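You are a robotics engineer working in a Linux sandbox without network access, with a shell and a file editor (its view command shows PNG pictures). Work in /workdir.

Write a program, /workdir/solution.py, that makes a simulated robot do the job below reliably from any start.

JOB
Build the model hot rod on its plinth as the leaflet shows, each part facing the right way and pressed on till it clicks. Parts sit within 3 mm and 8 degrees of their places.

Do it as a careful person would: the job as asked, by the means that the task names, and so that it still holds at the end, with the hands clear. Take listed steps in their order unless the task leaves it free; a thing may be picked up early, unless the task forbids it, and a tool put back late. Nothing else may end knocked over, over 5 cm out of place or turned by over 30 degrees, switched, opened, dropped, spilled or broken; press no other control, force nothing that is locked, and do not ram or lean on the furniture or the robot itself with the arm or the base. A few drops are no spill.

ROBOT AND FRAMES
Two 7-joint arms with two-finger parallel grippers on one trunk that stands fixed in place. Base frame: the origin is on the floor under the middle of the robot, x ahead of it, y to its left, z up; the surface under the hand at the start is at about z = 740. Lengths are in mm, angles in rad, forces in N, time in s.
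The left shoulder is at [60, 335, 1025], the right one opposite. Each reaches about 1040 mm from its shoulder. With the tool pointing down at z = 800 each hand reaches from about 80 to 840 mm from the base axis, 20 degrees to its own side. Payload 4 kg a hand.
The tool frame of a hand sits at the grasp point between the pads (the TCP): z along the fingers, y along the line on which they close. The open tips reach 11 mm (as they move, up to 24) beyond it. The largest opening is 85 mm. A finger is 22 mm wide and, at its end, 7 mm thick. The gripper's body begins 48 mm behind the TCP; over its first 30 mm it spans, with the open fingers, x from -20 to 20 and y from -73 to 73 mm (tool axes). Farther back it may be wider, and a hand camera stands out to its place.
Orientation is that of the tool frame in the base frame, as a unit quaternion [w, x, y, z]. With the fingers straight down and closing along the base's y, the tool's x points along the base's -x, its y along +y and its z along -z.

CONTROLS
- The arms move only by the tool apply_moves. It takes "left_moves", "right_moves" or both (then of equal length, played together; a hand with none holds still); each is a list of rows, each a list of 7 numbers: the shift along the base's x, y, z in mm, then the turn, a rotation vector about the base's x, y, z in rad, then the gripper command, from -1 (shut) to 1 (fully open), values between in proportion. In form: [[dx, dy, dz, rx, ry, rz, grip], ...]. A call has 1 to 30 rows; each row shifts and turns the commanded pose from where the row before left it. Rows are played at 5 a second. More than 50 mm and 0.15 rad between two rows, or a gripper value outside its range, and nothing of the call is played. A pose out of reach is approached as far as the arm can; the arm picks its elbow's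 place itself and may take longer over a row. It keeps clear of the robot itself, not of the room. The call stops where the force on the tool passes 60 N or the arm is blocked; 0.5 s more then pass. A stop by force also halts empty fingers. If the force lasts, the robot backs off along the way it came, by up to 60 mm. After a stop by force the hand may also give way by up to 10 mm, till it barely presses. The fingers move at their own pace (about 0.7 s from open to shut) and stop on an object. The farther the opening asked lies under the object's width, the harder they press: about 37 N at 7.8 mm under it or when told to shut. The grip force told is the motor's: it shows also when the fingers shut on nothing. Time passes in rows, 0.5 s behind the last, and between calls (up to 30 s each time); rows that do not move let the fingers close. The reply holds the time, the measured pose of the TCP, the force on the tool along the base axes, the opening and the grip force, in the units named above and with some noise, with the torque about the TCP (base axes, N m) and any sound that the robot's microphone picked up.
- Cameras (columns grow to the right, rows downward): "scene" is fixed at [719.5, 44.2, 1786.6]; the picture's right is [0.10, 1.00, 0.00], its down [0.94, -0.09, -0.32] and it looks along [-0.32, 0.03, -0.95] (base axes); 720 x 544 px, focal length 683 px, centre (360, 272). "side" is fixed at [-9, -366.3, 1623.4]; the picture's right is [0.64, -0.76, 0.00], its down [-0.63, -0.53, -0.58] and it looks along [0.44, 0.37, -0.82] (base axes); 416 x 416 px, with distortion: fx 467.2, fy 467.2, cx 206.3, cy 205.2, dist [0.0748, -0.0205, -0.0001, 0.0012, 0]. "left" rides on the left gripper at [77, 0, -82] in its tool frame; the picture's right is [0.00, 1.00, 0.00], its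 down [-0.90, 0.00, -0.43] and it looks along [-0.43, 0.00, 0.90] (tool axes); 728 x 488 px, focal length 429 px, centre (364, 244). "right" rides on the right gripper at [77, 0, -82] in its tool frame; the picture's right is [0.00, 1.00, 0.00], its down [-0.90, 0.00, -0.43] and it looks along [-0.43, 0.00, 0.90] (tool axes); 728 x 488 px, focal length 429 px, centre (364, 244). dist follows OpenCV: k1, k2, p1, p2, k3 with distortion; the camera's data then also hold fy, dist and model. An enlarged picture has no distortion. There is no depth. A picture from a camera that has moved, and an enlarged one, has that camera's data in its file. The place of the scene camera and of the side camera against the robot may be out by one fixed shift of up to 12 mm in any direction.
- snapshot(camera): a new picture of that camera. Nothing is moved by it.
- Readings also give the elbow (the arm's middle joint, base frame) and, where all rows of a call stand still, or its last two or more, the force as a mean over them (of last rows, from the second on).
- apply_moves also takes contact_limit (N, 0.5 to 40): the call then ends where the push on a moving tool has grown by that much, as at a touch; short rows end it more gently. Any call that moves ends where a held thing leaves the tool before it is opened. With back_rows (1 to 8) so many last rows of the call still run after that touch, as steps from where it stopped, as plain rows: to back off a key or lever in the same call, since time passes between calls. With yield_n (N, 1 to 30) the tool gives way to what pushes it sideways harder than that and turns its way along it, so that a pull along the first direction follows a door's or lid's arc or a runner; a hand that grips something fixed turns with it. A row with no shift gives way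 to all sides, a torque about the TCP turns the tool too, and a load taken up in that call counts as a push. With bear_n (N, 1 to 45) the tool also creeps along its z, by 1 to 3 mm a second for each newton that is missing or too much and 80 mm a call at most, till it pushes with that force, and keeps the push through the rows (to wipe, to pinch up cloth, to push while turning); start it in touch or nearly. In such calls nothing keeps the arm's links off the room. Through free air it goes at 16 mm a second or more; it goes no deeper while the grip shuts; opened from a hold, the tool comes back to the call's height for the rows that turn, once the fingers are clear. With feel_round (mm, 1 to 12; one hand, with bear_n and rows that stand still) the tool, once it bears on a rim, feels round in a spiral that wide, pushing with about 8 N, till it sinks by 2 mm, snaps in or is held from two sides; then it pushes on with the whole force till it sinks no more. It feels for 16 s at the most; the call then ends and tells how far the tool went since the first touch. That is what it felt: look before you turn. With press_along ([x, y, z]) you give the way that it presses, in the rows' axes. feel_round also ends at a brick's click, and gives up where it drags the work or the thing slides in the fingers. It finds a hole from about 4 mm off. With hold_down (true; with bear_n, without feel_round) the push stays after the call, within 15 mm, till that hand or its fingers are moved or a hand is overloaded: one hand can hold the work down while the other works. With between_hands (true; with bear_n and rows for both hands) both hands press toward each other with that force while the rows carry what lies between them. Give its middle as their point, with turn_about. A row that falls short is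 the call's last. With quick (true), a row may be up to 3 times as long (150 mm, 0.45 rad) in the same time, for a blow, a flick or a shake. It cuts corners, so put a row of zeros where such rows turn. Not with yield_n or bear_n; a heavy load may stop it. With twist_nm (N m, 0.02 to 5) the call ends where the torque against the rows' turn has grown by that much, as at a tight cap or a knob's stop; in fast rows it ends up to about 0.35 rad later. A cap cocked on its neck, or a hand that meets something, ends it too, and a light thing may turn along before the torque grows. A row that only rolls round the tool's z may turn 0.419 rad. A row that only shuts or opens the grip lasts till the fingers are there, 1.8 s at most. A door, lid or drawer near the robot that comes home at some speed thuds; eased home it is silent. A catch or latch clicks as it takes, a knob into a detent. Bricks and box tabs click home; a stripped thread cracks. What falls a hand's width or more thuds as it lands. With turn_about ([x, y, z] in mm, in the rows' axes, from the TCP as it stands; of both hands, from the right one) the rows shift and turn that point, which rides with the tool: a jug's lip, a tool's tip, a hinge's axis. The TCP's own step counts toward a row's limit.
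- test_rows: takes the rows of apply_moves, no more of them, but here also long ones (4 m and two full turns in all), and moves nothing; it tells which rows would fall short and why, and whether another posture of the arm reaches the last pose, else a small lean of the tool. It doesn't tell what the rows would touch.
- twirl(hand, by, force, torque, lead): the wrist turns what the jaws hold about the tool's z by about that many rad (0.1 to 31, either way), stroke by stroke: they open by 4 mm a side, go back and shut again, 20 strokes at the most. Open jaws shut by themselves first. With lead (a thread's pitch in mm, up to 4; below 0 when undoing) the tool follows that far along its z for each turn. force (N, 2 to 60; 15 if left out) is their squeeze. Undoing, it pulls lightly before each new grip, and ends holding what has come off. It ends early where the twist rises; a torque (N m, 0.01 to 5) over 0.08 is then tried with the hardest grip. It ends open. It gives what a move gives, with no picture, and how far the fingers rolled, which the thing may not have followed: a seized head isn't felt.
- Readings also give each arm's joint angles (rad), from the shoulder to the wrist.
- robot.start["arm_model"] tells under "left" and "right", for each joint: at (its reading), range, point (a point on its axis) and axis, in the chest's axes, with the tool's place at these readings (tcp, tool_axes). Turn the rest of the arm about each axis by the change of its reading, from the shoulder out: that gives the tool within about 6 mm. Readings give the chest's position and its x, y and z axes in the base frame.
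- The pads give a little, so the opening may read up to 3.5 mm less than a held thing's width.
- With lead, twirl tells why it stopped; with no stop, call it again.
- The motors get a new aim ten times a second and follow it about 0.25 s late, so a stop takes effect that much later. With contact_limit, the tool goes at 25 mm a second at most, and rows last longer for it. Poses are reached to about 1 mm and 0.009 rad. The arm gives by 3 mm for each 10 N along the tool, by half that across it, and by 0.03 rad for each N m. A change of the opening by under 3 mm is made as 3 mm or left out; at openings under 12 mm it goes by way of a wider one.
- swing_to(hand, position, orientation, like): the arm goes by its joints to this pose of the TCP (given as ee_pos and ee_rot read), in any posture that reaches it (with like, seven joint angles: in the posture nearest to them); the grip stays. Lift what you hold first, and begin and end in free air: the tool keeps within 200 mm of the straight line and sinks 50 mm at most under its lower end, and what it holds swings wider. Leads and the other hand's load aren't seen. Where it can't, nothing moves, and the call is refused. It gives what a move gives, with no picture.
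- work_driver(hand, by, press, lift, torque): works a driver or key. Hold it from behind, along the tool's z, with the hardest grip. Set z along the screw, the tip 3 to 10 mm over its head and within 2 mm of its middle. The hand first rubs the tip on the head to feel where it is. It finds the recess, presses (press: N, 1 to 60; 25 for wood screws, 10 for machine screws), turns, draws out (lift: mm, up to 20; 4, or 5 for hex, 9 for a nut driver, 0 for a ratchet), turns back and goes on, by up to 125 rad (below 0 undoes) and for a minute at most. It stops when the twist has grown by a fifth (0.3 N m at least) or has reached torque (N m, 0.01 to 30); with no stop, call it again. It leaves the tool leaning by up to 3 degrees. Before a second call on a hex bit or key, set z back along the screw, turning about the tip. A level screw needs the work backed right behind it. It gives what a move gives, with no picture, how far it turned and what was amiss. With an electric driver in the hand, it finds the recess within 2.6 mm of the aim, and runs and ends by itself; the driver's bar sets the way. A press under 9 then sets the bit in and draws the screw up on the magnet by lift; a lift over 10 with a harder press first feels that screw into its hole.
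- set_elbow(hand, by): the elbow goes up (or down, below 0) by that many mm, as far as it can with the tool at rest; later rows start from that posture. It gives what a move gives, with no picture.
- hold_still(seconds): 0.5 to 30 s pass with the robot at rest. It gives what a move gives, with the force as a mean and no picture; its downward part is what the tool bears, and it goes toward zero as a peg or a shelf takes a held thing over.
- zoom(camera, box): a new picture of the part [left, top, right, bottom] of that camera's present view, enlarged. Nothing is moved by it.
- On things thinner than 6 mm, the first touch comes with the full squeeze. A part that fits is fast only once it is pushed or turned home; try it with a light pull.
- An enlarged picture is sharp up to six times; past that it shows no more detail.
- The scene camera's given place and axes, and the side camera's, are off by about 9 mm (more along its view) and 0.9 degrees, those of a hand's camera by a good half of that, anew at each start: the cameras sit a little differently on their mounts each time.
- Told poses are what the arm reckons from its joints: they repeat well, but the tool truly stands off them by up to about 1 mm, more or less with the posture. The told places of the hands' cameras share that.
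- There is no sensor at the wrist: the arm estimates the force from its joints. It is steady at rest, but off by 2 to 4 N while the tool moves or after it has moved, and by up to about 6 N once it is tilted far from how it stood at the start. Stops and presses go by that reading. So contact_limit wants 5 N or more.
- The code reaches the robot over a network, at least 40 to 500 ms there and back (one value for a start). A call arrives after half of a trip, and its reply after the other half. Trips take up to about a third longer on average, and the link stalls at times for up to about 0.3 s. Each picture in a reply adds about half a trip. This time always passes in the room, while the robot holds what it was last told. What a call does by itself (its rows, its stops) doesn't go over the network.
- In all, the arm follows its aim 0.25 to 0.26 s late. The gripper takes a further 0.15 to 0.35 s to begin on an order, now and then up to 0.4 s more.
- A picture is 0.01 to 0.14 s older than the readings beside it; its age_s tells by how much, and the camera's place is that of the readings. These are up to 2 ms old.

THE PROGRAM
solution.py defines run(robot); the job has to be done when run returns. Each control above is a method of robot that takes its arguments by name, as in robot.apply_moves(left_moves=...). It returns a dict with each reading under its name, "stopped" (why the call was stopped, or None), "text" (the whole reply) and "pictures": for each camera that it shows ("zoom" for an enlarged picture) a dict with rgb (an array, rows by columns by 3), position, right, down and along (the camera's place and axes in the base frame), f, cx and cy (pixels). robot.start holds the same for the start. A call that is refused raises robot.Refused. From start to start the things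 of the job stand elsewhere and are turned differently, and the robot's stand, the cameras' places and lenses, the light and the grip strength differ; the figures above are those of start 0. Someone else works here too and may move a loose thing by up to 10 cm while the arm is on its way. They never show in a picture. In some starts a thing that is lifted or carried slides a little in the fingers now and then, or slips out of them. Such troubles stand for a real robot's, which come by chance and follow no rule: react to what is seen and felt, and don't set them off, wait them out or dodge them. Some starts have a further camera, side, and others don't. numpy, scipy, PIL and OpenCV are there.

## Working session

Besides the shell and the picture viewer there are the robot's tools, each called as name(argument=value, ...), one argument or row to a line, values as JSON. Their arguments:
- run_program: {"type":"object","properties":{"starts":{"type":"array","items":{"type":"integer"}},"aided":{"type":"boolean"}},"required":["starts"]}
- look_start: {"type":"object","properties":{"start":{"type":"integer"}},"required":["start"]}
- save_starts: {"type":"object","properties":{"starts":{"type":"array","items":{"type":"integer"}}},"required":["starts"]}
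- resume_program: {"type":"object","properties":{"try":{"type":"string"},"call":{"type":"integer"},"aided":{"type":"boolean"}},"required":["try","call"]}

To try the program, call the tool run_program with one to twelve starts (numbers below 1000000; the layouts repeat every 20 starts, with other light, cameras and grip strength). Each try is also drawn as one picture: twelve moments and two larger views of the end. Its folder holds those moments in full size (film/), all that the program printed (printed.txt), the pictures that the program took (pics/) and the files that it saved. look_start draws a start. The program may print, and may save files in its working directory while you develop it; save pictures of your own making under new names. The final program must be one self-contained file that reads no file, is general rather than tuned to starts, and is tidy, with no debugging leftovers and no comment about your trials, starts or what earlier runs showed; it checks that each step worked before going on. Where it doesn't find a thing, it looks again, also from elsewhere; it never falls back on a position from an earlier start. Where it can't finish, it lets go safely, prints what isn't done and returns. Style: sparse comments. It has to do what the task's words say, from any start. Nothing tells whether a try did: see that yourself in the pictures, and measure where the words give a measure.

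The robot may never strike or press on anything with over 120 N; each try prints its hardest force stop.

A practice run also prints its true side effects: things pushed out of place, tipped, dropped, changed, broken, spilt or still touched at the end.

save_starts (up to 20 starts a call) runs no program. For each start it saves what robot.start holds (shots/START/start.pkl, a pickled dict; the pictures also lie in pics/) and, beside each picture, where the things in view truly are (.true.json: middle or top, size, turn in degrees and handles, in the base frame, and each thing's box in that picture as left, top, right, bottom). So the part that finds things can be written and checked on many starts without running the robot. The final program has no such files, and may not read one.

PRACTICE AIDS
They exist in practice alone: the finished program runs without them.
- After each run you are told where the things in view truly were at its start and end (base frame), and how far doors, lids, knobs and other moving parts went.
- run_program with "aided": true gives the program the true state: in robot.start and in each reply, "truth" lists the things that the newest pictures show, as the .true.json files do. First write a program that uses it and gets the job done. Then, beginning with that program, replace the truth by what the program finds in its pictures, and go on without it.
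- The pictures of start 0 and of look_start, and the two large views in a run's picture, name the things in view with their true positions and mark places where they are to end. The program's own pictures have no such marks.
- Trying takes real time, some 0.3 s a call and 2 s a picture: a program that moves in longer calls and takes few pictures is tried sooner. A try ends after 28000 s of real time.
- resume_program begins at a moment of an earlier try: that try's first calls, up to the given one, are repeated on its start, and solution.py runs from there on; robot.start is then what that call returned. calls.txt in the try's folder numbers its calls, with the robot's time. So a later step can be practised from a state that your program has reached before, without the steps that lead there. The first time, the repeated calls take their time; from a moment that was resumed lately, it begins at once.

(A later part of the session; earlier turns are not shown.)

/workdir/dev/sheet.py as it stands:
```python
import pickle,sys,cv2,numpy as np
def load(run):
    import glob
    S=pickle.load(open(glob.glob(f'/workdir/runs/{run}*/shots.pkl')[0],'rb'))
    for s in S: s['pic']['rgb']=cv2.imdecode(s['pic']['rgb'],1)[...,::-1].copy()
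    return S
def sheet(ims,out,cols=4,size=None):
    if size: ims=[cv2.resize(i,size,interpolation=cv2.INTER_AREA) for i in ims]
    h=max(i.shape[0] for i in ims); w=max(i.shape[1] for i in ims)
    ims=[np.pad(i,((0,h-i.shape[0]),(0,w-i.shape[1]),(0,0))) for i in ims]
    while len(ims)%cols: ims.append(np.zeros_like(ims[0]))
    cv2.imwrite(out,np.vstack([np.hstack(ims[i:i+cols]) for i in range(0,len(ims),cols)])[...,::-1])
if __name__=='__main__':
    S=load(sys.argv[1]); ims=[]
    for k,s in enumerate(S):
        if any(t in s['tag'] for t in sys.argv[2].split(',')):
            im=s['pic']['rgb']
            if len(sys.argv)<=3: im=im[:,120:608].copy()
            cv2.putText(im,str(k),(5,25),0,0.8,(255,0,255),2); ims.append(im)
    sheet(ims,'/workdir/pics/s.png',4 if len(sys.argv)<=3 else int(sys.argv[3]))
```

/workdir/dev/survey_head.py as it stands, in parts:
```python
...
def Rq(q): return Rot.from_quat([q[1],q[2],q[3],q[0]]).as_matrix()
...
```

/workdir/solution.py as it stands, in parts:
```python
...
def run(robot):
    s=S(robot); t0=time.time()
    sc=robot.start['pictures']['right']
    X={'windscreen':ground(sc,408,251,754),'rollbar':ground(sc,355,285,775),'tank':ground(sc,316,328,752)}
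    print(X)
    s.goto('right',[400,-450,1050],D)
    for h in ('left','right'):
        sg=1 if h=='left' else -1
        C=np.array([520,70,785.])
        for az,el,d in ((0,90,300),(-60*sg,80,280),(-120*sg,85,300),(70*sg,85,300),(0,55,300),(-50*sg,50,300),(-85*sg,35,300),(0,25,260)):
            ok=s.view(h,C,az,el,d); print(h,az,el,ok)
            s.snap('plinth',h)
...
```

View /workdir/pics/s.png

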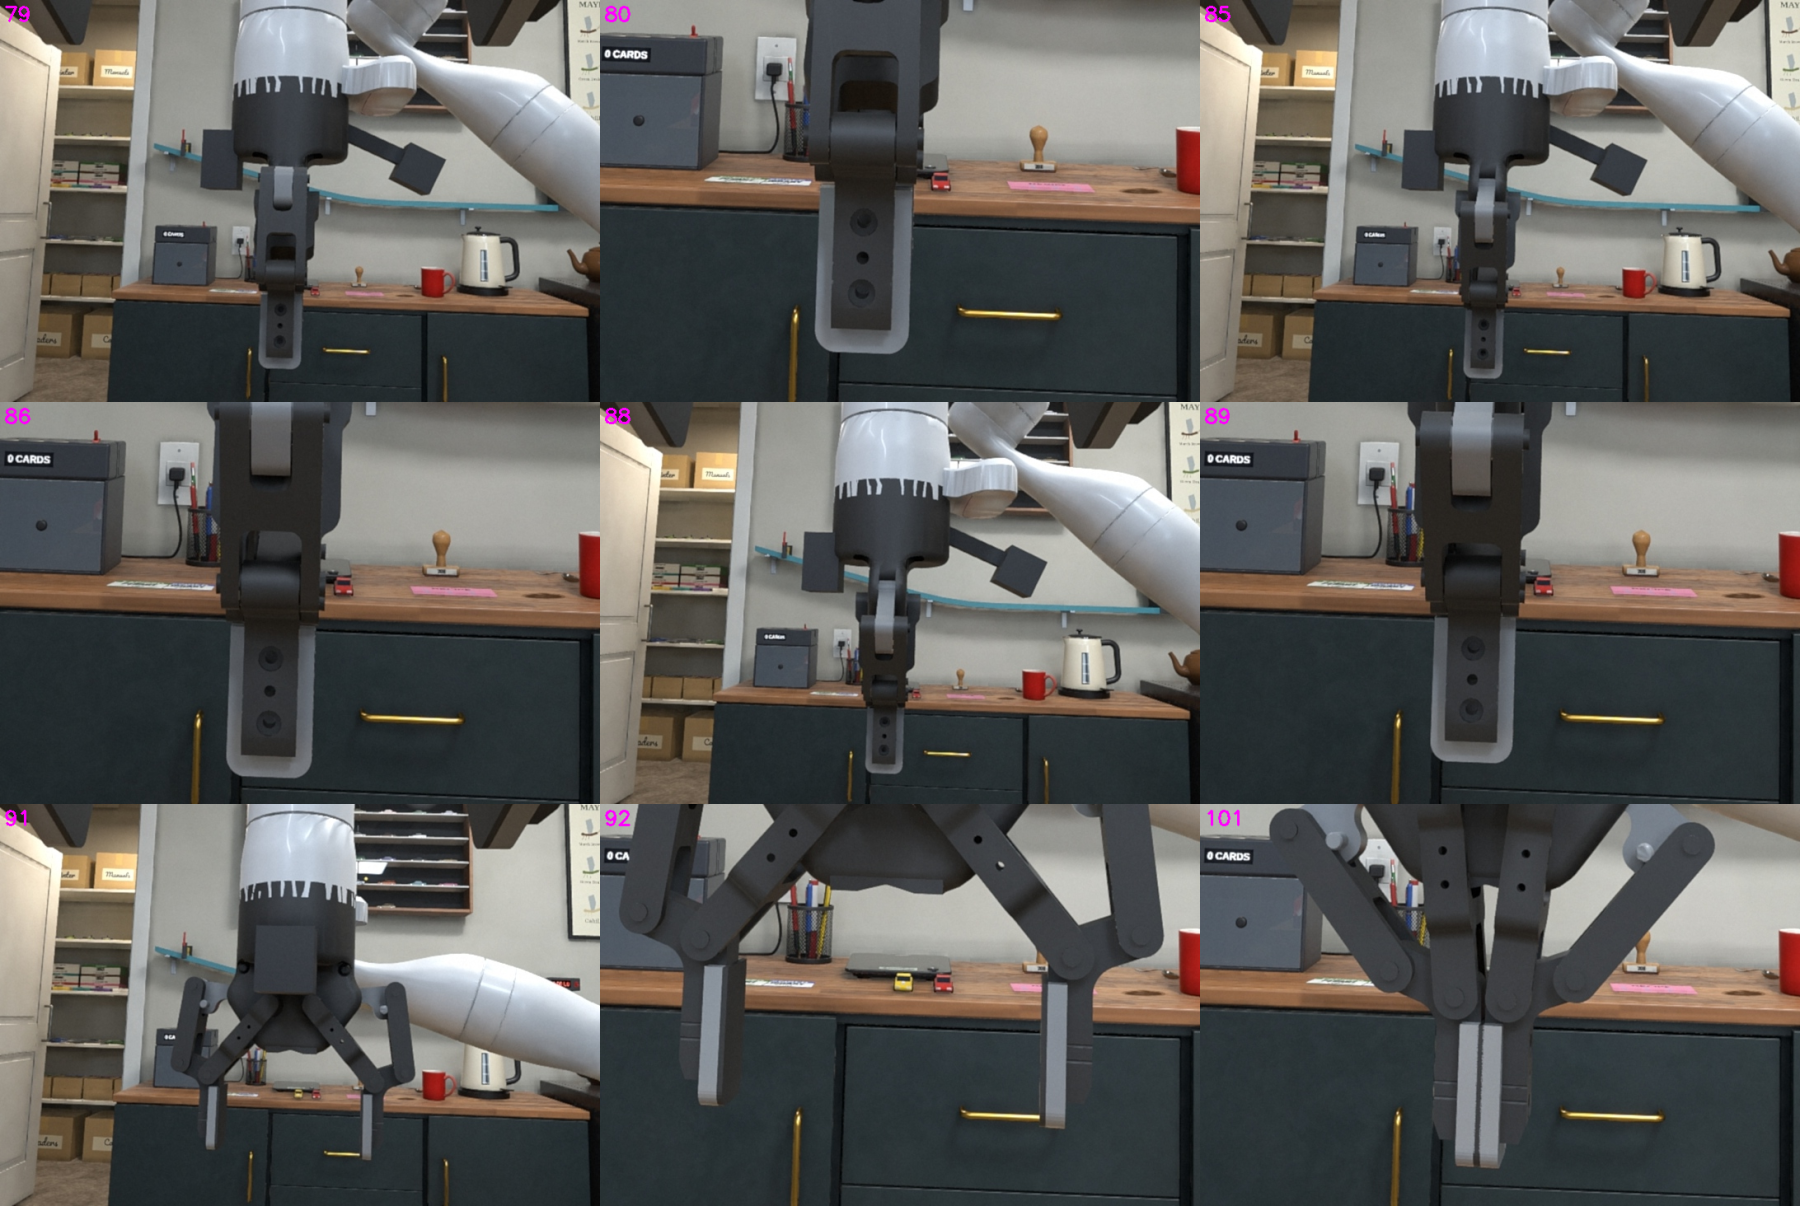

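```bash
cd /workdir; cat > dev/ba.py <<'EOF'
import sys; sys.path.insert(0,'/workdir/dev')
from sheet import *
from survey_head import *
from scipy.optimize import least_squares
np.set_printoptions(precision=3,suppress=True,linewidth=200)
def cam(p,x):
    R=np.array([p['right'],p['down'],p['along']]).T
    U,_,Vt=np.linalg.svd(R); R=U@Vt
    return R@Rot.from_rotvec(x[3:]/100).as_matrix(), p['position']+R@x[:3]
def rays(p,x,uv):
    R,c=cam(p,x); d=np.c_[(uv[:,0]+.5-p['cx'])/p['f'],(uv[:,1]+.5-p['cy'])/p['f'],np.ones(len(uv))]@R.T
    return c,d/np.linalg.norm(d,axis=1)[:,None]
def calib(S):
    sift=cv2.SIFT_create(3000,contrastThreshold=0.02)
    F=[]
    for s in S:
        g=cv2.cvtColor(s['pic']['rgb'],cv2.COLOR_RGB2GRAY)
        k,d=sift.detectAndCompute(g,None); F.append((np.array([a.pt for a in k])-0.25,d))
    pairs=[]
    X0=np.zeros(12); sl=lambda s:slice(0,6) if s['hand']=='left' else slice(6,12)
    def epi(i,j,a,b,X):
        c1,d1=rays(S[i]['pic'],X[sl(S[i])],a); c2,d2=rays(S[j]['pic'],X[sl(S[j])],b)
        n=np.cross(d1,d2); nn=np.linalg.norm(n,axis=1); e=(n@(c2-c1))/nn
        t=(np.cross(c2-c1,d2)*n).sum(1)/nn**2
        return e,c1+t[:,None]*d1,nn
    for i in range(len(S)):
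        for j in range(i):
            m=cv2.BFMatcher().knnMatch(F[i][1],F[j][1],k=2); m=[a for a,b in m if a.distance<0.7*b.distance]
            if len(m)<8: continue
            a=F[i][0][[q.queryIdx for q in m]]; b=F[j][0][[q.trainIdx for q in m]]
            e,P,nn=epi(i,j,a,b,X0); ok=(abs(e)<25)&(P[:,2]>700)&(P[:,2]<950)&(nn>0.15)
            if ok.sum()>5: pairs.append((i,j,a[ok],b[ok]))
    f=lambda X:np.concatenate([epi(*p,X)[0] for p in pairs]+[X/30])
    X=X0
    for sc in (3,1,0.3): X=least_squares(f,X,loss='cauchy',f_scale=sc).x
    print(len(f(X)),np.percentile(abs(f(X)),[50,75,90]),X)
    return {'left':X[:6],'right':X[6:]}
if __name__=='__main__':
    S=[s for s in load(sys.argv[1]) if s['tag'] in('plinth','stand')]
    C=calib(S); pickle.dump(C,open(f'/workdir/dev/cal{sys.argv[1]}.pkl','wb'))
EOF
python3 dev/ba.py 005
cat > dev/ortho.py <<'EOF'
import sys; sys.path.insert(0,'/workdir/dev')
from ba import *
def ortho(s,C,O,U,V,ur,vr,k=8,grid=5,label=''):
    p=s['pic']; R,c=cam(p,C[s['hand']])
    u=np.arange(ur[0],ur[1],1/k); v=np.arange(vr[1],vr[0],-1/k)
    P=np.array(O)+u[None,:,None]*np.array(U)+v[:,None,None]*np.array(V)
    q=(P-c)@R
    im=cv2.remap(p['rgb'],(p['f']*q[...,0]/q[...,2]+p['cx']-.5).astype('f4'),(p['f']*q[...,1]/q[...,2]+p['cy']-.5).astype('f4'),cv2.INTER_LINEAR)
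    im=(255*(im/255.)**0.75).astype('u1')
    g=im.copy()
    for a in np.arange(np.ceil(ur[0]/grid)*grid,ur[1],grid):
        x=int(round((a-ur[0])*k)); cv2.line(g,(x,0),(x,9999),(0,255,255),1)
    for a in np.arange(np.ceil(vr[0]/grid)*grid,vr[1],grid):
        y=int(round((vr[1]-a)*k)); cv2.line(g,(0,y),(9999,y),(0,255,255),1)
    im=cv2.addWeighted(im,0.75,g,0.25,0)
    for a in np.arange(np.ceil(ur[0]/grid/2)*grid*2,ur[1],grid*2): cv2.putText(im,f'{a:.0f}',(int((a-ur[0])*k)-8,12),0,0.4,(255,255,0),1)
    for a in np.arange(np.ceil(vr[0]/grid/2)*grid*2,vr[1],grid*2): cv2.putText(im,f'{a:.0f}',(0,int((vr[1]-a)*k)+4),0,0.4,(255,255,0),1)
    cv2.putText(im,label,(30,im.shape[0]-6),0,0.5,(255,0,255),1)
    return im
EOF
python3 - <<'EOF'
import sys; sys.path.insert(0,'/workdir/dev')
from ortho import *
S=load('005'); C=pickle.load(open('dev/cal005.pkl','rb'))
ims=[]
for k,x in ((3,-75),(2,0),(1,75)):
    ims.append(ortho(S[k],C,[520,70,790],[0,-1,0],[1,0,0],(x-42,x+42),(-55,55),7.5,label='z790'))
for k,x in ((31,-75),(30,0),(29,75)):
    ims.append(ortho(S[k],C,[520-21,70,740],[0,-1,0],[0,0,1],(x-42,x+42),(-15,75),7.5,label='y-21'))
sheet(ims,'pics/s.png',3)
EOF
```

```text
9851 [0.395 0.802 1.627] [-3.005 -0.117 -5.583  0.1   -0.289 -0.481  7.037  3.081  1.095 -0.051  1.388  0.073]
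```

View /workdir/pics/s.png

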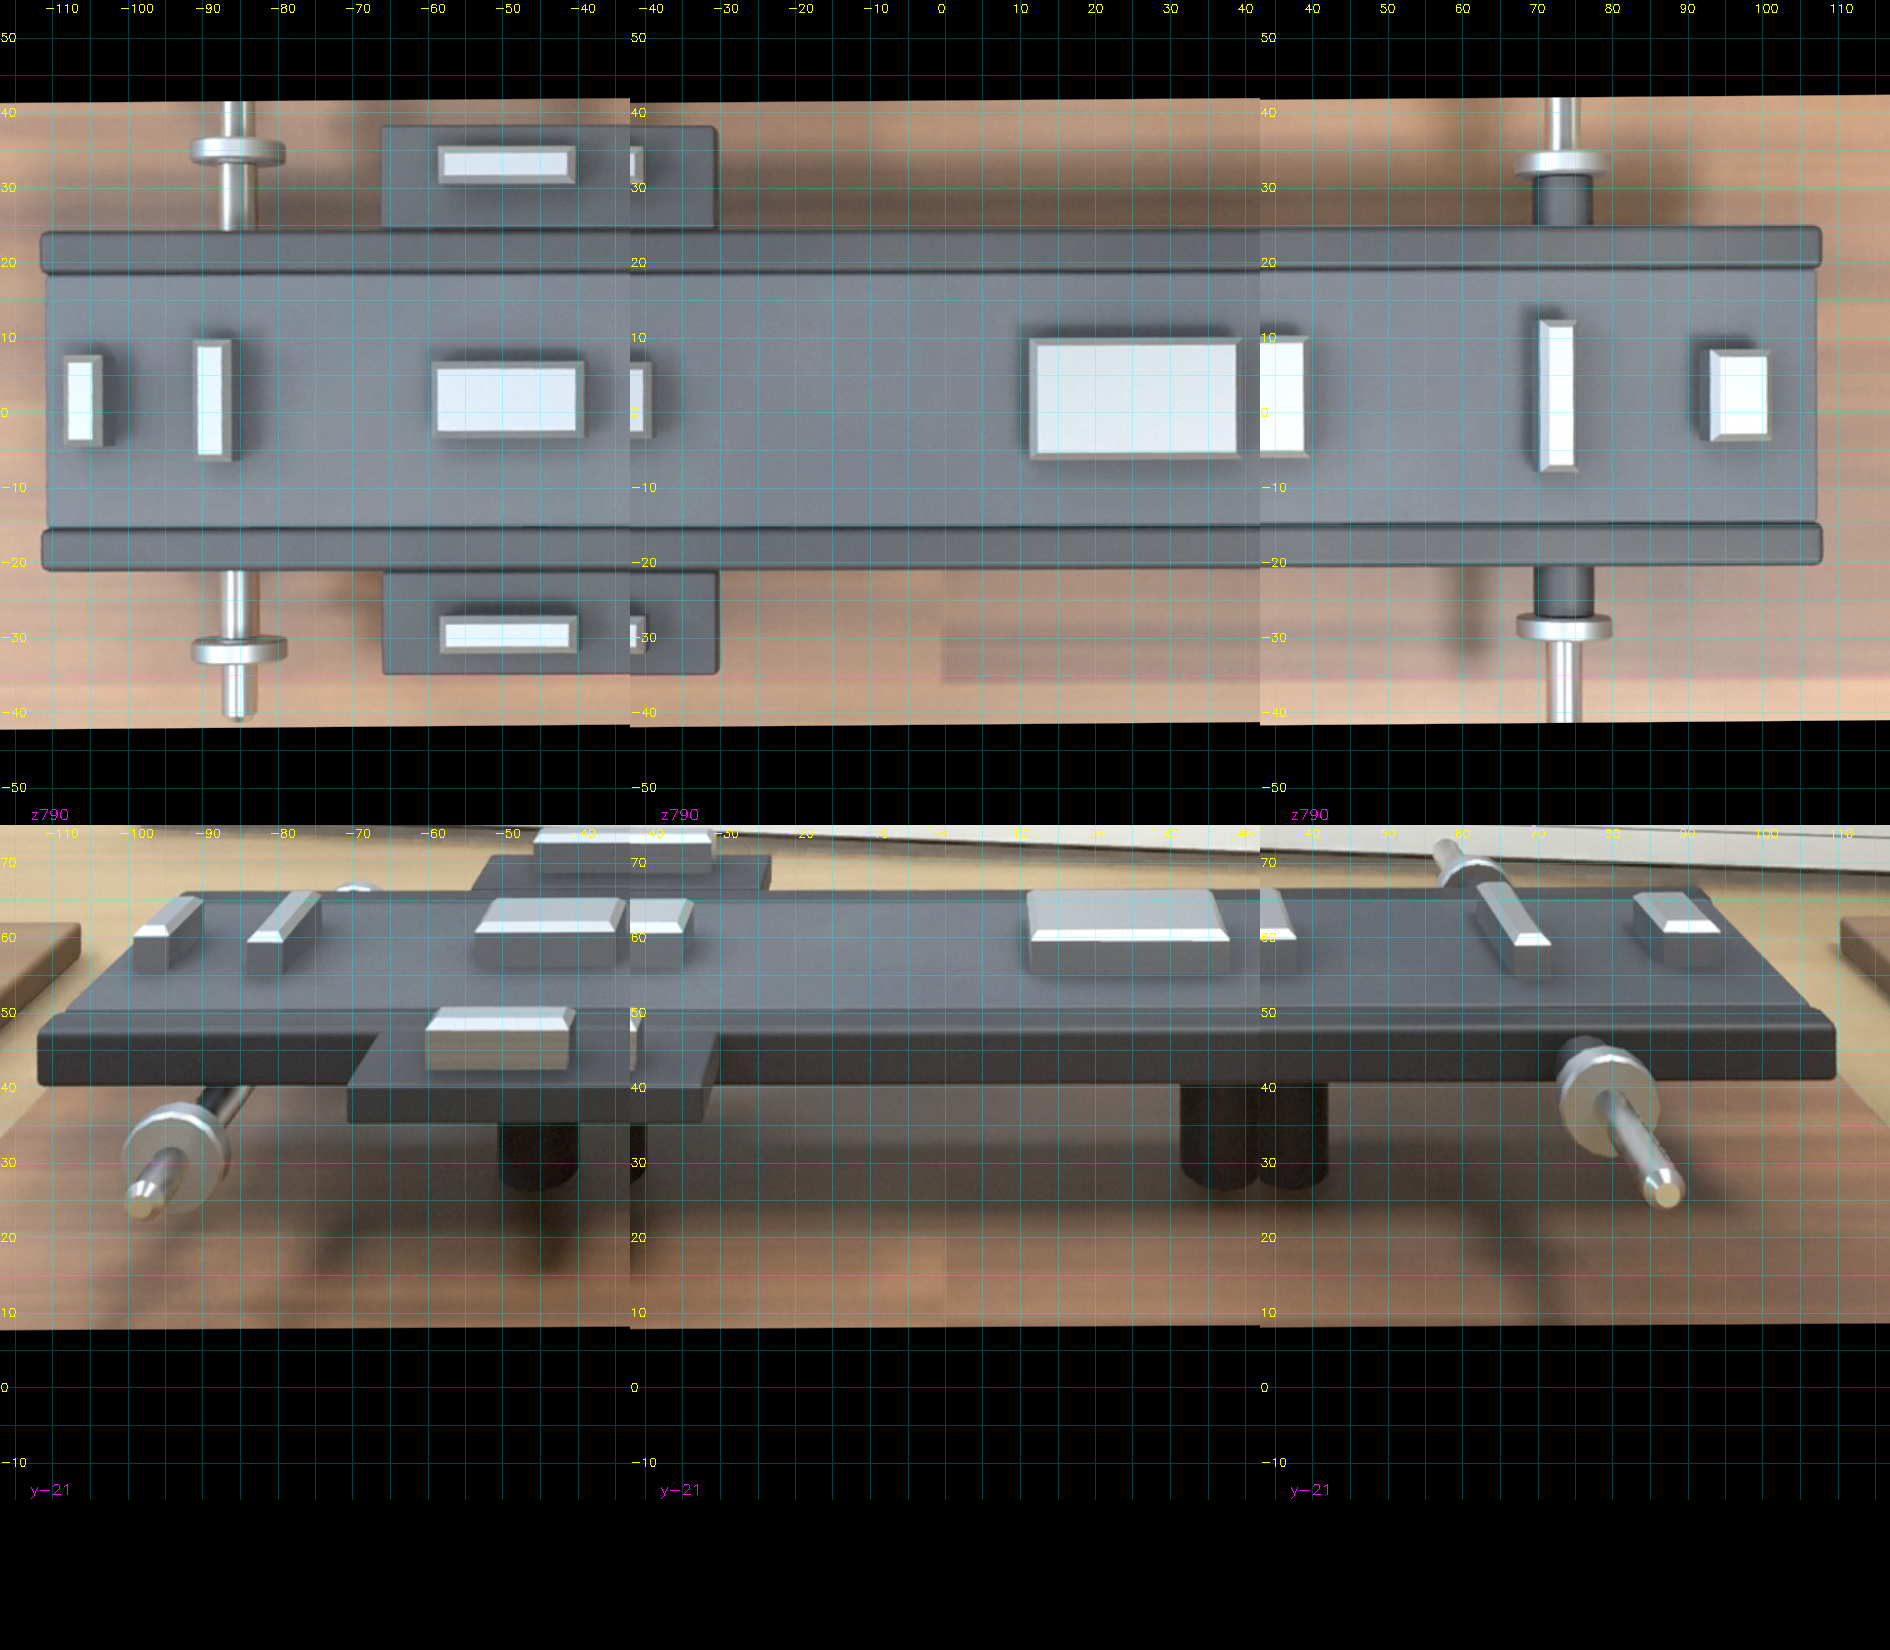

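```bash
cd /workdir; python3 - <<'EOF'
import sys; sys.path.insert(0,'/workdir/dev')
from ortho import *
S=load('005'); ims=[]
for k,s in enumerate(S):
    if s['tag'] in('windscreen','rollbar','tank','stand'):
        im=s['pic']['rgb'][::-1,::-1]
        im=im[:,120:608].copy() if s['tag']!='stand' else cv2.resize(im,(488,327))
        cv2.putText(im,str(k),(5,25),0,0.8,(255,0,255),2); ims.append(cv2.resize(im,None,fx=.75,fy=.75,interpolation=cv2.INTER_AREA))
sheet(ims,'pics/s.png',5)
EOF
```

```text
(no output)
```

View /workdir/pics/s.png

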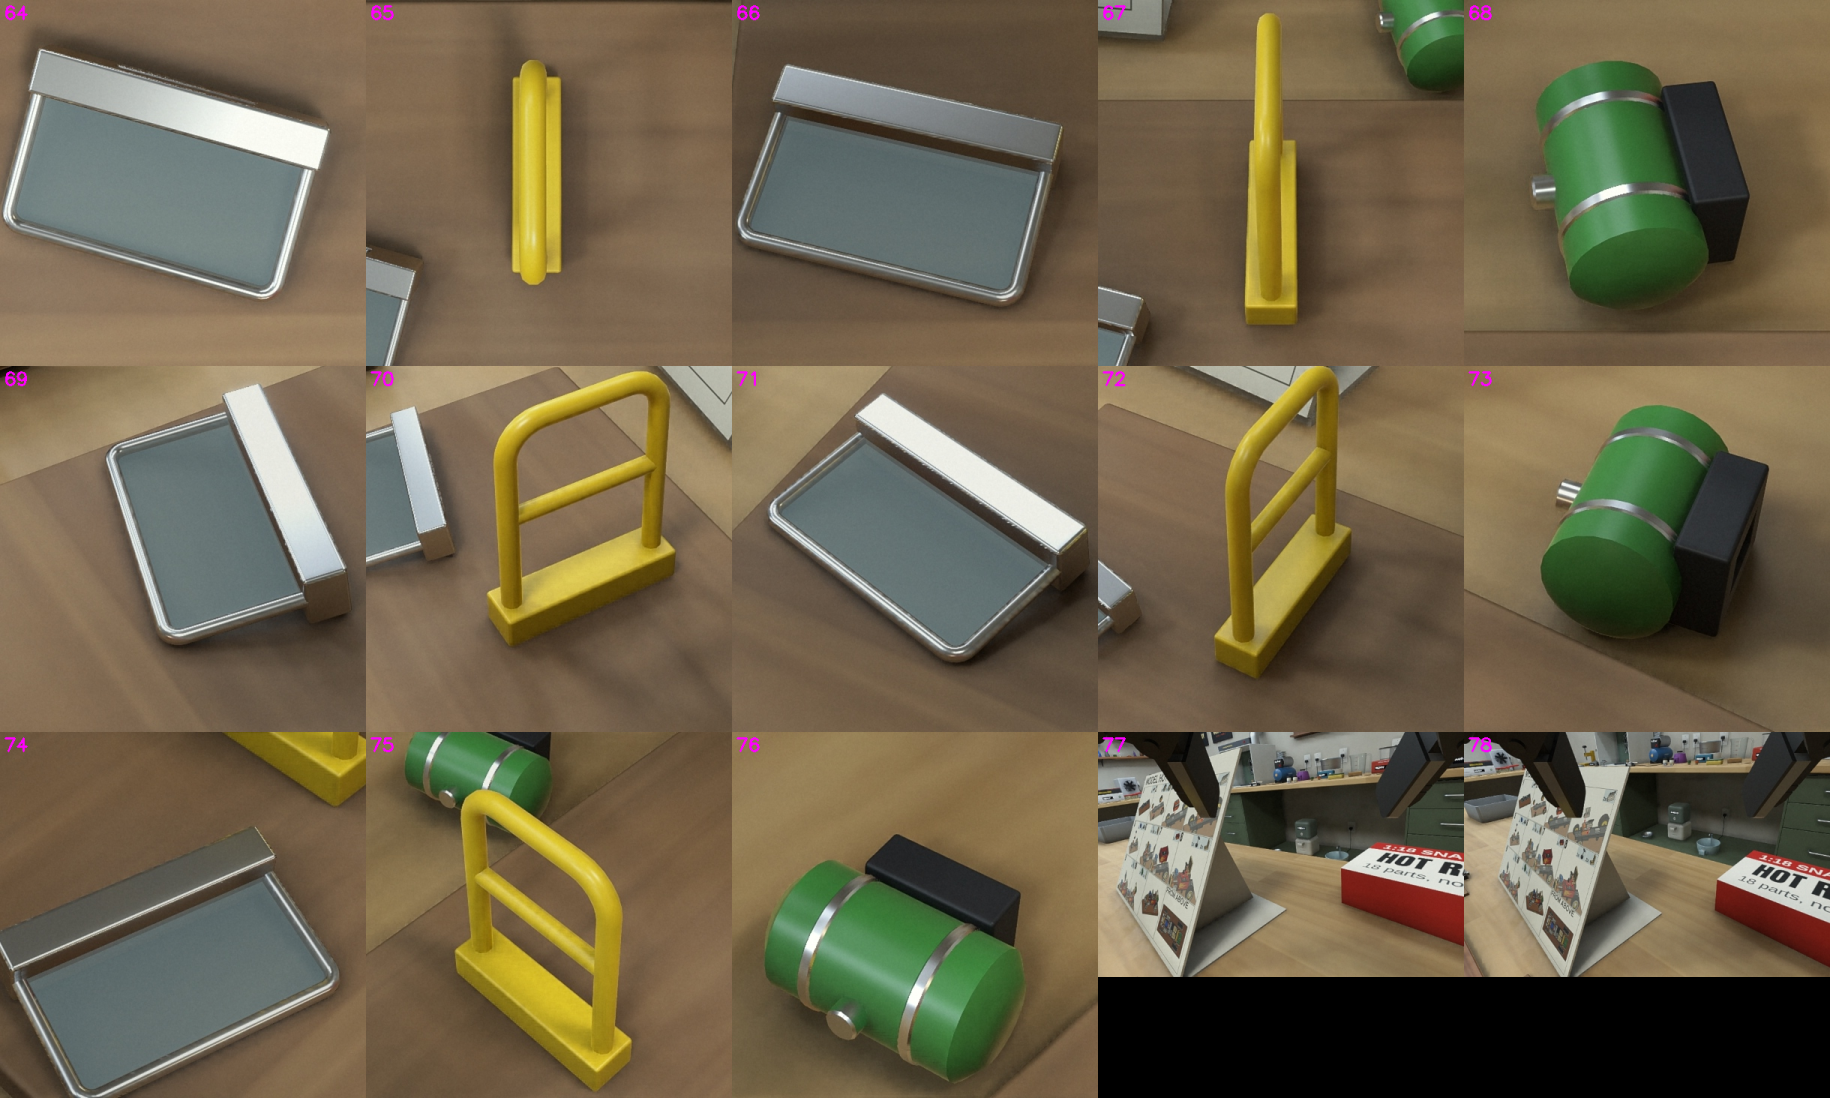

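```bash
mkdir -p /workdir/src; cd /workdir; cat > src/a_geometry.py <<'EOF'
"""Builds the model hot rod on its plinth, in the order of the leaflet.

Every part is modelled as a union of convex pieces. The hand cameras are calibrated on the
chassis, parts are located by fitting their edges to several pictures, and a part that lies
the wrong way up is passed from one hand to the other. Lengths are in mm; poses are 4x4.
"""
import itertools
from functools import lru_cache

import cv2
import numpy as np
from scipy.spatial import ConvexHull, cKDTree
from scipy.spatial.transform import Rotation

X, Y, Z = np.eye(3)
HANDS = ('left', 'right')


# ---------------------------------------------------------------- geometry

def unit(v):
    v = np.asarray(v, float)
    return v / np.maximum(np.linalg.norm(v, axis=-1, keepdims=True), 1e-12)


def turn(vector):
    return cv2.Rodrigues(np.asarray(vector, float))[0]


def turn_vector(R):
    return Rotation.from_matrix(R).as_rotvec()


def pose(p=(0, 0, 0), R=np.eye(3)):
    T = np.eye(4)
    T[:3, :3], T[:3, 3] = R, p
    return T


def inverse(T):
    return pose(-T[:3, :3].T @ T[:3, 3], T[:3, :3].T)


def apply(T, points):
    return np.asarray(points, float) @ T[:3, :3].T + T[:3, 3]


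def shifted(T, by):
    return pose(T[:3, 3] + by, T[:3, :3])


def nudged(T, step, pivot):
    """T shifted by step[:3] and turned by step[3:] about the pivot, in the outer frame."""
    R = turn(step[3:])
    return pose(pivot + step[:3] - R @ pivot, R) @ T


def gap(A, B, point=(0, 0, 0)):
    """Distance at a point of the body, and angle, between two of its poses."""
    cos = (np.trace(A[:3, :3].T @ B[:3, :3]) - 1) / 2
    return np.linalg.norm(apply(A, point) - apply(B, point)), np.arccos(np.clip(cos, -1, 1))


def frame(z, y):
    """Axes with this z, and a y as near to the given one as can be."""
    z = unit(z)
    x = unit(np.cross(y, z))
    return np.stack([x, np.cross(z, x), z], axis=-1)


def across(v):
    return unit(np.cross(v, X if abs(v[0]) < 0.8 * np.linalg.norm(v) else Y))


def sphere_points(n):
    k = np.arange(n) + 0.5
    z, a = 1 - 2 * k / n, np.pi * (1 + 5 ** 0.5) * k
    return np.c_[np.sqrt(1 - z * z) * np.cos(a), np.sqrt(1 - z * z) * np.sin(a), z]


def box(x, y, z):
    """Corners of a box; a single number stands for the span from -it to +it."""
    spans = [(-s, s) if np.isscalar(s) else s for s in (x, y, z)]
    return np.array(list(itertools.product(*spans)), float)


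def circle(centre, axis, radius, n=16):
    u = across(axis)
    a = np.arange(n)[:, None] * 2 * np.pi / n
    return np.asarray(centre) + radius * (np.cos(a) * u + np.sin(a) * np.cross(unit(axis), u))


def lathe(origin, axis, profile, n=16):
    return np.vstack([circle(np.asarray(origin) + at * unit(axis), axis, r, n) for at, r in profile])


def rod(a, b, radius, n=16):
    axis = np.subtract(b, a)
    return lathe(a, axis, [(0, radius), (np.linalg.norm(axis), radius)], n)


def tube(path, radius, n=12):
    """Convex pieces of a pipe with mitred bends."""
    path = np.asarray(path, float)
    way = unit(np.diff(path, axis=0))
    mitres = unit(np.vstack([way[:1], way[:-1] + way[1:], way[-1:]]))
    pieces = []
    for k, along in enumerate(way):
        ring = circle((0, 0, 0), along, radius, n)
        pieces.append(np.vstack([path[j] + ring - np.outer(ring @ mitres[j] / (along @ mitres[j]), along)
                                 for j in (k, k + 1)]))
    return pieces


def mirrored(points):
    """The points (x, y, z) together with (x, -y, z)."""
    points = np.asarray(points, float)
    return np.vstack([points, points * [1, -1, 1]])


def peg(x, y, z, half_x, half_y):
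    return np.vstack([box(half_x, half_y, (0, 4.1)), box(half_x - 0.9, half_y - 0.9, (4.1, 5))]) + [x, y, z]


def socket(half_x, half_y):
    return np.array([(half_x, half_y, 0), (-half_x, half_y, 0), (-half_x, -half_y, 0), (half_x, -half_y, 0)])


class Solid:
    """A union of convex pieces, each given by its corner points."""

    def __init__(self, pieces):
        self.pieces = [np.asarray(p, float) for p in pieces]
        self.hulls = [ConvexHull(p) for p in self.pieces]
        planes = [h.equations[np.unique(h.equations.round(3) + 0.0, axis=0, return_index=True)[1]]
                  for h in self.hulls]
        self.planes = [p.astype(np.float32) for p in planes]
        self.all_planes = np.vstack(self.planes)
        self.starts = np.cumsum([0] + [len(p) for p in planes[:-1]])
        self.corners = np.vstack(self.pieces)
        self.low, self.high = self.corners.min(0), self.corners.max(0)
        self.centre = (self.low + self.high) / 2
        self.radius = np.linalg.norm(self.corners - self.centre, axis=1).max()
        self.middles = np.array([(p.min(0) + p.max(0)) / 2 for p in self.pieces])
        self.radii = np.array([np.linalg.norm(p - m, axis=1).max() for p, m in zip(self.pieces, self.middles)])

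    def piece_distances(self, points):
        """For each piece and point, how far outside the point is (below 0 inside)."""
        heights = self.all_planes[:, :3] @ np.asarray(points, np.float32).T + self.all_planes[:, 3:]
        return np.maximum.reduceat(heights, self.starts, axis=0)

    def distance(self, points):
        return self.piece_distances(points).min(0)

    def hides(self, points, eye, skin=0.12):
        """Whether the solid stands between each point and the eye."""
        rays = eye - points
        to_middles = self.middles - eye
        reach = to_middles @ unit(rays).T
        near = (to_middles ** 2).sum(1)[:, None] - reach ** 2 < self.radii[:, None] ** 2
        hidden = np.zeros(len(points), bool)
        starts, rays = points.astype(np.float32), rays.astype(np.float32)
        for planes, candidates in zip(self.planes, near):
            k = np.flatnonzero(candidates & ~hidden)
            if len(k):
                slope = planes[:, :3] @ rays[k].T + 1e-9
                t = -(planes[:, :3] @ starts[k].T + planes[:, 3:] + skin) / slope
                enter = np.where(slope < 0, t, 0).max(0, initial=0)
                hidden[k] = enter < np.where(slope > 0, t, 1).min(0, initial=1)
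        return hidden

    def hull_edges(self):
        """(piece, corner, corner, normal, normal) for each edge of each piece."""
        for i, h in enumerate(self.hulls):
            normals = h.equations[:, :3]
            for f, k in zip(*np.nonzero(h.neighbors > np.arange(len(normals))[:, None])):
                g = h.neighbors[f, k]
                if normals[f] @ normals[g] < 0.9995:
                    a, b = np.delete(h.simplices[f], k)
                    yield i, a, b, normals[f], normals[g]

    def surface(self, step):
        """Evenly spread points of the outer surface, their normals and their pieces."""
        points, normals, owners = [], [], []
        for i, (h, corners) in enumerate(zip(self.hulls, self.pieces)):
            triangles = corners[h.simplices]
            sides = triangles[:, 1:] - triangles[:, :1]
            area = np.linalg.norm(np.cross(sides[:, 0], sides[:, 1]), axis=1) / 2
            n = int(area.sum() / step ** 2 * 5) + 8
            rng = np.random.default_rng(i)
            f = rng.choice(len(area), n, p=area / area.sum())
            uv = rng.random((n, 2))
            uv = np.where(uv.sum(1, keepdims=True) > 1, 1 - uv, uv)
            points.append(triangles[f, 0] + np.einsum('nk,nkj->nj', uv, sides[f]))
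            normals.append(h.equations[f, :3])
            owners.append(np.full(n, i))
        points, normals, owners = np.vstack(points), np.vstack(normals), np.concatenate(owners)
        keep = thinned(points, step)
        keep = keep[self.distance(points[keep] + 0.1 * normals[keep]) > 0]
        return points[keep], normals[keep], owners[keep]


def thinned(points, step):
    cells = np.floor(points / step).astype(np.int64) + 2 ** 19
    return np.unique(cells @ [2 ** 40, 2 ** 20, 1], return_index=True)[1]


class Shape(Solid):
    """A solid with paint, and with points along the edges that a picture can show."""

    def __init__(self, painted, outlines=(), step=1.5):
        super().__init__([piece for _, piece in painted])
        self.paints = np.array([paint for paint, _ in painted])
        self.step = step
        self.nodes = np.vstack([self.corners, *outlines])
        first = np.cumsum([0] + [len(p) for p in self.pieces])
        edges = [(first[i] + a, first[i] + b, i, n, m) for i, a, b, n, m in self.hull_edges()]
        at = first[-1]
        for outline in outlines:
            edges += [(at + k, at + (k + 1) % len(outline), -1, X, -X) for k in range(len(outline))]
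            at += len(outline)
        a, b, owner, n1, n2 = (np.array(v) for v in zip(*edges))
        length = np.linalg.norm(self.nodes[b] - self.nodes[a], axis=1)
        count = np.maximum(np.round(length / step), 1).astype(int)
        k = np.repeat(np.arange(len(a)), count)
        t = (np.concatenate([np.arange(c) for c in count]) + 0.5) / count[k]
        points = self.nodes[a[k]] * (1 - t[:, None]) + self.nodes[b[k]] * t[:, None]
        tangents = unit(self.nodes[b[k]] - self.nodes[a[k]])
        crease = (n1[k] * n2[k]).sum(1) < np.cos(0.6)
        keep = self.distance(points) > -0.1
        keep &= ~(crease & self.is_seam(points, tangents) & (owner[k] >= 0))
        k = k[keep]
        self.edge_points, self.tangents, self.crease = points[keep], tangents[keep], crease[keep]
        self.faces, self.lengths, self.edge_owner = (n1[k], n2[k]), (length / count)[k], owner[k]
        self.anchors = a[k], b[k], t[keep]

    def is_seam(self, points, tangents):
        """Where two pieces of one paint meet flush, or a pipe goes on, there is no edge to see."""
        u = unit(np.cross(tangents, [0.53, 0.71, 0.46]))
        v = np.cross(tangents, u)
        inside = np.array([self.piece_distances(points + 0.2 * (np.cos(a) * u + np.sin(a) * v)) < 0
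                           for a in np.arange(12) * np.pi / 6])
        touched, filled = inside.any(0), inside.any(1).sum(0)
        paints = sum(touched[self.paints == paint].any(0).astype(int) for paint in set(self.paints))
        return (filled == 12) | ((touched.sum(0) > 1) & (abs(filled - 6) <= 1) & (paints == 1))

    def seen_edges(self, eye):
        """Indices of the edge points that show from the eye (given in the shape's frame)."""
        rays = eye - self.edge_points
        a, b = ((rays * n).sum(1) > 0 for n in self.faces)
        k = np.flatnonzero((a != b) | (self.crease & a))
        k = k[abs((unit(rays[k]) * self.tangents[k]).sum(1)) < 0.96]
        return k[~self.hides(self.edge_points[k], eye)]
EOF
cat > dev/models.py <<'EOF'
# parametric models for fitting
def chassis(p):
    g=lambda k,v:p.setdefault(k,v)
    zd=g('zd',49)
    P=[('wood',box(g('px',135),g('py',62),(0,g('pz',14)))),
       ('frame',box((g('dx0',-110),g('dx1',108)),g('dy',17),(zd-4,zd)))]
    for s in (1,-1):
        P+=[('frame',box((g('rx0',-110.5),g('rx1',109)),(s*g('dy',17),s*g('ry',22.5)),(g('rz0',41),g('rz1',48.5)))),
            ('frame',box((g('ex0',-66),g('ex1',-30)),(s*g('ry',22.5),s*g('ey',37)),(g('ez0',44),g('ez1',49)))),
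            ('steel',peg(g('exx',-48),s*g('exy',31),g('ez1',49),g('exa',9),g('exb',2.5)))]
        for n,x,z,c0,c1,e in (('f',-85,38,31,34,43),('r',74,43,29,32,48)):
            o=(g(n+'x',x),0,g(n+'z',z))
            P+=[('steel',lathe(o,s*Y,[(g(n+'c0',c0),g('cr',6.5)),(g(n+'c1',c1),g('cr',6.5))])),
                ('steel',lathe(o,s*Y,[(g(n+'c1',c1),g('sr',2.5)),(g(n+'e',e)-g('st',1.5),g('sr',2.5)),(g(n+'e',e),g('sr2',1.5))]))]
    P+=[('steel',rod((p['fx'],-p['fc0'],p['fz']),(p['fx'],p['fc0'],p['fz']),g('far',2.5))),
        ('frame',rod((p['rx'],-p['rc0'],p['rz']),(p['rx'],p['rc0'],p['rz']),g('rar',4)))]
    for n,x in (('p0',-47),('p1',42)): P.append(('black',rod((g(n,x),0,p['pz']),(g(n,x),0,zd-4),g('pr',5.5))))
    for n,x,a,b in (('la',-104,2.5,6),('ra',-87,2.5,8),('en',-48,10,5),('bo',25,14,8),('ro',73,2.5,10),('ta',96,4,6)):
        P.append(('steel',peg(g(n+'x',x),0,zd,g(n+'a',a),g(n+'b',b))))
    return P,[]
def wheel(p,R,W):
    g=lambda k,v:p.setdefault(k,v)
    R=g('R',R);W=g('W',W)
    P=[('black',lathe((0,0,0),Z,[(0,R-g('c',2)),(g('cz',2),R),(W-g('cz',2),R),(W,R-g('c',2))],32))]
    return P,[circle((0,0,0),Z,g('hub',R*.6),24),circle((0,0,0),Z,g('hole',3),12),circle((0,0,W),Z,g('w0',R*.62),24),circle((0,0,W),Z,g('w1',R*.8),24)]
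def narrow(p): return wheel(p,19.5,12)
def wide(p): return wheel(p,24.5,22)
def engine(p):
    g=lambda k,v:p.setdefault(k,v)
    L=g('L',21)
    P=[('orange',box(L,g('w',14),(0,g('z1',14)))),
       ('orange',np.vstack([mirrored([(x,p['w'],p['z1']),(x,g('w2',20),g('z2',24)),(x,g('w3',13),g('z3',31))]) for x in (-L,L)])),
       ('steel',peg(g('px',0),0,p['z3'],g('pa',7),g('pb',4))),
       ('black',rod((g('u0',-25),0,g('uz',13)),(g('u1',-22),0,g('uz',13)),g('ur',7))),
       ('steel',mirrored([(L,g('b0',11),g('bz0',1)),(L,p['b0'],g('bz1',22)),(g('bx',31),g('b1',6),g('bz2',2)),(p['bx'],p['b1'],g('bz3',13))]))]
    for s in (1,-1):
        P.append(('steel',box(g('vl',18),g('vw',4),g('vh',1.5))@turn(-s*g('va',45)/57.3*X).T+[0,s*g('vy',17),g('vz',28)]))
    return P,[socket(10.3,5.3)]
def blower(p):
    g=lambda k,v:p.setdefault(k,v)
    L=g('L',15)
    P=[('steel',box(L,g('w',9.5),(0,g('h',15)))),('steel',peg(g('px',0),0,p['h'],g('pa',6),g('pb',3))),
       ('steel',rod((-L,0,g('uz',8)),(g('u1',-21.5),0,g('uz',8)),g('sr',3))),
       ('black',rod((g('u0',-25),0,p['uz']),(p['u1'],0,p['uz']),g('ur',6.5)))]
    return P,[socket(g('sa',7.3),g('sb',4.3))]
def scoop(p):
    g=lambda k,v:p.setdefault(k,v)
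    P=[('blue',box(g('L',10),g('w',8),(0,g('h',7)))),
       ('blue',mirrored([(g('x0',-16),g('w0',13),p['h']),(p['x0'],p['w0'],g('z0',18)),(g('x1',-2),g('w1',12),g('z1',18)),(g('x2',12),g('w2',8),g('z2',10)),(p['x2'],p['w2'],p['h'])]))]
    return P,[socket(g('sa',6.3),g('sb',3.3))]+[circle((p['x0'],y*g('hy',8),g('hz',12.5)),X,g('hr',3.5),12) for y in (-1,0,1)]
def radiator(p):
    g=lambda k,v:p.setdefault(k,v)
    t=g('t',6)
    P=[('brass',mirrored([(x,y,z) for x in (-t,t) for y,z in ((g('w',17),0),(p['w'],g('z1',33)),(g('w2',13.5),g('z2',39)),(g('w3',5),g('z3',42)))])),
       ('steel',rod((0,0,p['z3']),(0,0,g('z4',45)),g('cr',2.2)))]
    return P,[socket(g('sa',2.8),g('sb',8.3))]
def lamps(p):
    g=lambda k,v:p.setdefault(k,v)
    P=[('steel',box(g('t',6),g('w',11),(0,g('h',12)))),('steel',rod((g('rx',0),-g('ry',22),g('rz',10.5)),(p['rx'],p['ry'],p['rz']),g('rr',1.5)))]
    for s in (1,-1):
        P.append(('mirror',lathe((0,s*g('ly',22),g('lz',16.5)),X,[(g('x0',-6),g('r0',6.5)),(g('x1',-2),g('r1',6.5)),(g('x2',2.5),g('r2',5)),(g('x3',6),g('r3',2))])))
    return P,[socket(g('sa',2.8),g('sb',6.3))]
def exhaust(p):
    g=lambda k,v:p.setdefault(k,v)
    P=[('white',box(g('L',17),g('w',6),(0,g('h',9))))]
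    for k in (-1.5,-.5,.5,1.5):
        x=k*g('d',8.7)
        P+=[('white',t) for t in tube([(x,g('y0',0),p['h']),(x,p['y0'],g('z1',18)),(x,g('y2',-8),g('z2',31))],g('r',3.2))]
    return P,[socket(g('sa',9.3),g('sb',2.8))]
def body(p):
    g=lambda k,v:p.setdefault(k,v)
    x0,x1,w=g('x0',-38),g('x1',38),g('w',29)
    P=[('red',box((x0,x1),w,(0,g('f',7)))),('red',box((x0,g('d',-25)),w,(p['f'],g('dh',32)))),
       ('red',box((g('r',35),x1),w,(p['f'],g('rh',34))))]
    for s in (1,-1):
        P+=[('red',box((p['d'],p['r']),(s*g('wi',26),s*w),(p['f'],g('sh',30)))),('steel',peg(g('sx',17),s*g('sy',13),p['f'],g('sa',5),g('sb',4)))]
    P+=[('steel',peg(g('cx',-16),g('cy',-13),p['f'],g('ca',3),g('cb',3))),('steel',peg(g('wx',-31.5),0,p['dh'],g('wa',2.5),g('wb',14)))]
    return P,[socket(14.3,8.3)]
def seat(p):
    g=lambda k,v:p.setdefault(k,v)
    c=g('c',1.2)
    B=np.vstack([box(g('t',3.5),g('w',11)-c,(0,g('H',36))),box(p['t']-c,p['w'],(0,p['H'])),box(p['t']-c,p['w']-c,(0,p['H']+c))])
    P=[('cream',box((g('x0',-11),g('x1',11)),p['w'],(0,g('h',9)))),('cream',box((p['x1'],g('x2',16)),g('w2',11),(0,g('h2',7)))),
       ('cream',box((g('x3',-10),g('x4',8)),g('w3',10),(p['h'],g('h3',10.5)))),
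       ('cream',B@turn(g('a',6)/57.3*Y).T+[g('bx',12),0,g('bz',7)]),
       ('cream',box((-p['t']-g('pt',1),-p['t']),p['w3'],(g('p0',4),g('p1',34)))@turn(p['a']/57.3*Y).T+[p['bx'],0,p['bz']])]
    return P,[socket(g('sa',5.3),g('sb',4.3))]
def column(p):
    g=lambda k,v:p.setdefault(k,v)
    top=np.array([g('tx',7),0,g('tz',38)]); ax=np.array([np.sin(g('a',20)/57.3),0,np.cos(p['a']/57.3)])
    ring=circle(top,ax,g('R',10),12)
    P=[('black',box(g('t',6),g('w',6),(0,g('h',9)))),('steel',rod((g('x0',0),0,p['h']),top,g('r',2)))]
    P+=[('black',t) for t in tube(np.vstack([ring[-1:],ring,ring[:2]]),g('rr',1.4),12)[1:-1]]
    return P,[socket(g('sa',3.3),g('sb',3.3))]
def windscreen(p):
    g=lambda k,v:p.setdefault(k,v)
    R=turn(g('a',12)/57.3*Y); o=[g('x0',0),0,g('h',7)]
    w,H,c=g('fw',24.5),g('H',26),g('c',2)
    P=[('steel',box(g('t',5),g('w',26),(0,p['h']))),('glass',box(.6,w-.7,(0,H-.7))@R.T+o)]
    P+=[('steel',t@R.T+o) for t in tube([(0,-w,0),(0,-w,H-c),(0,c-w,H),(0,w-c,H),(0,w,H-c),(0,w,0)],g('r',1.3))]
    return P,[socket(g('sa',2.8),g('sb',14.3))]
def rollbar(p):
    g=lambda k,v:p.setdefault(k,v)
    w,H,c,h=g('fw',23),g('H',62),g('c',10),g('h',8)
    arc=[(0,w-c+c*np.cos(a),H-c+c*np.sin(a)) for a in np.radians([15,45,75])]
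    arc=np.array([(0,w,h),(0,w,H-c*1.0)]+[(0,w-c+c*np.cos(a),H-c+c*np.sin(a)) for a in np.radians([30,60,90])])
    P=[('yellow',box(g('t',6),g('w',27),(0,h))),('yellow',rod((0,-w,g('bz',35)),(0,w,p['bz']),g('br',2.2)))]
    P+=[('yellow',t) for t in tube(np.vstack([arc,arc[::-1]*[1,-1,1]]),g('r',2.7))]
    return P,[socket(2.8,10.3)]
def tank(p):
    g=lambda k,v:p.setdefault(k,v)
    L,R,z=g('L',17),g('R',12),g('z',19)
    P=[('black',box(g('t',8),g('w',12),(0,g('h',9)))),
       ('green',lathe((0,0,z),Y,[(-g('L2',20),g('R2',6)),(-L,R),(L,R),(p['L2'],p['R2'])],24)),
       ('steel',rod((g('cx',0),0,z+R),(p['cx'],0,g('cz',35)),g('cr',2.5)))]
    return P,[socket(g('sa',4.3),g('sb',6.3))]+[circle((0,s*g('by',9),z),Y,R+.05,24) for s in (1,-1)]
EOF
python3 - <<'EOF'
import sys; sys.path.insert(0,'/workdir/dev')
from ortho import *
S=load('005')
o=[]
for s in S:
    h=s['hand'];R=Rq(s['state'][h+'_ee_rot']);p=s['pic']
    o.append(np.r_[R.T@(p['position']-s['state'][h+'_ee_pos']),R.T@p['along'],R.T@p['right']])
o=np.array(o); np.set_printoptions(precision=4); print(o.mean(0),o.std(0)); print(o[:8,:3])
EOF
```

```text
[ 76.6628   0.0289 -82.0555  -0.4303   0.0004   0.9027  -0.0003   1.      -0.0006] [0.5217 0.6608 0.4516 0.0016 0.0014 0.0008 0.0011 0.     0.0014]
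[[ 75.9666  -0.0687 -80.6489]
 [ 76.1882   0.4331 -81.3115]
 [ 76.283    0.4335 -81.2796]
 [ 76.315    0.4337 -81.3743]
 [ 76.8709   0.8569 -81.9381]
 [ 76.7325   0.6716 -81.8576]
 [ 76.7325   0.6716 -81.8576]
 [ 76.7325   0.6716 -81.8576]]
```

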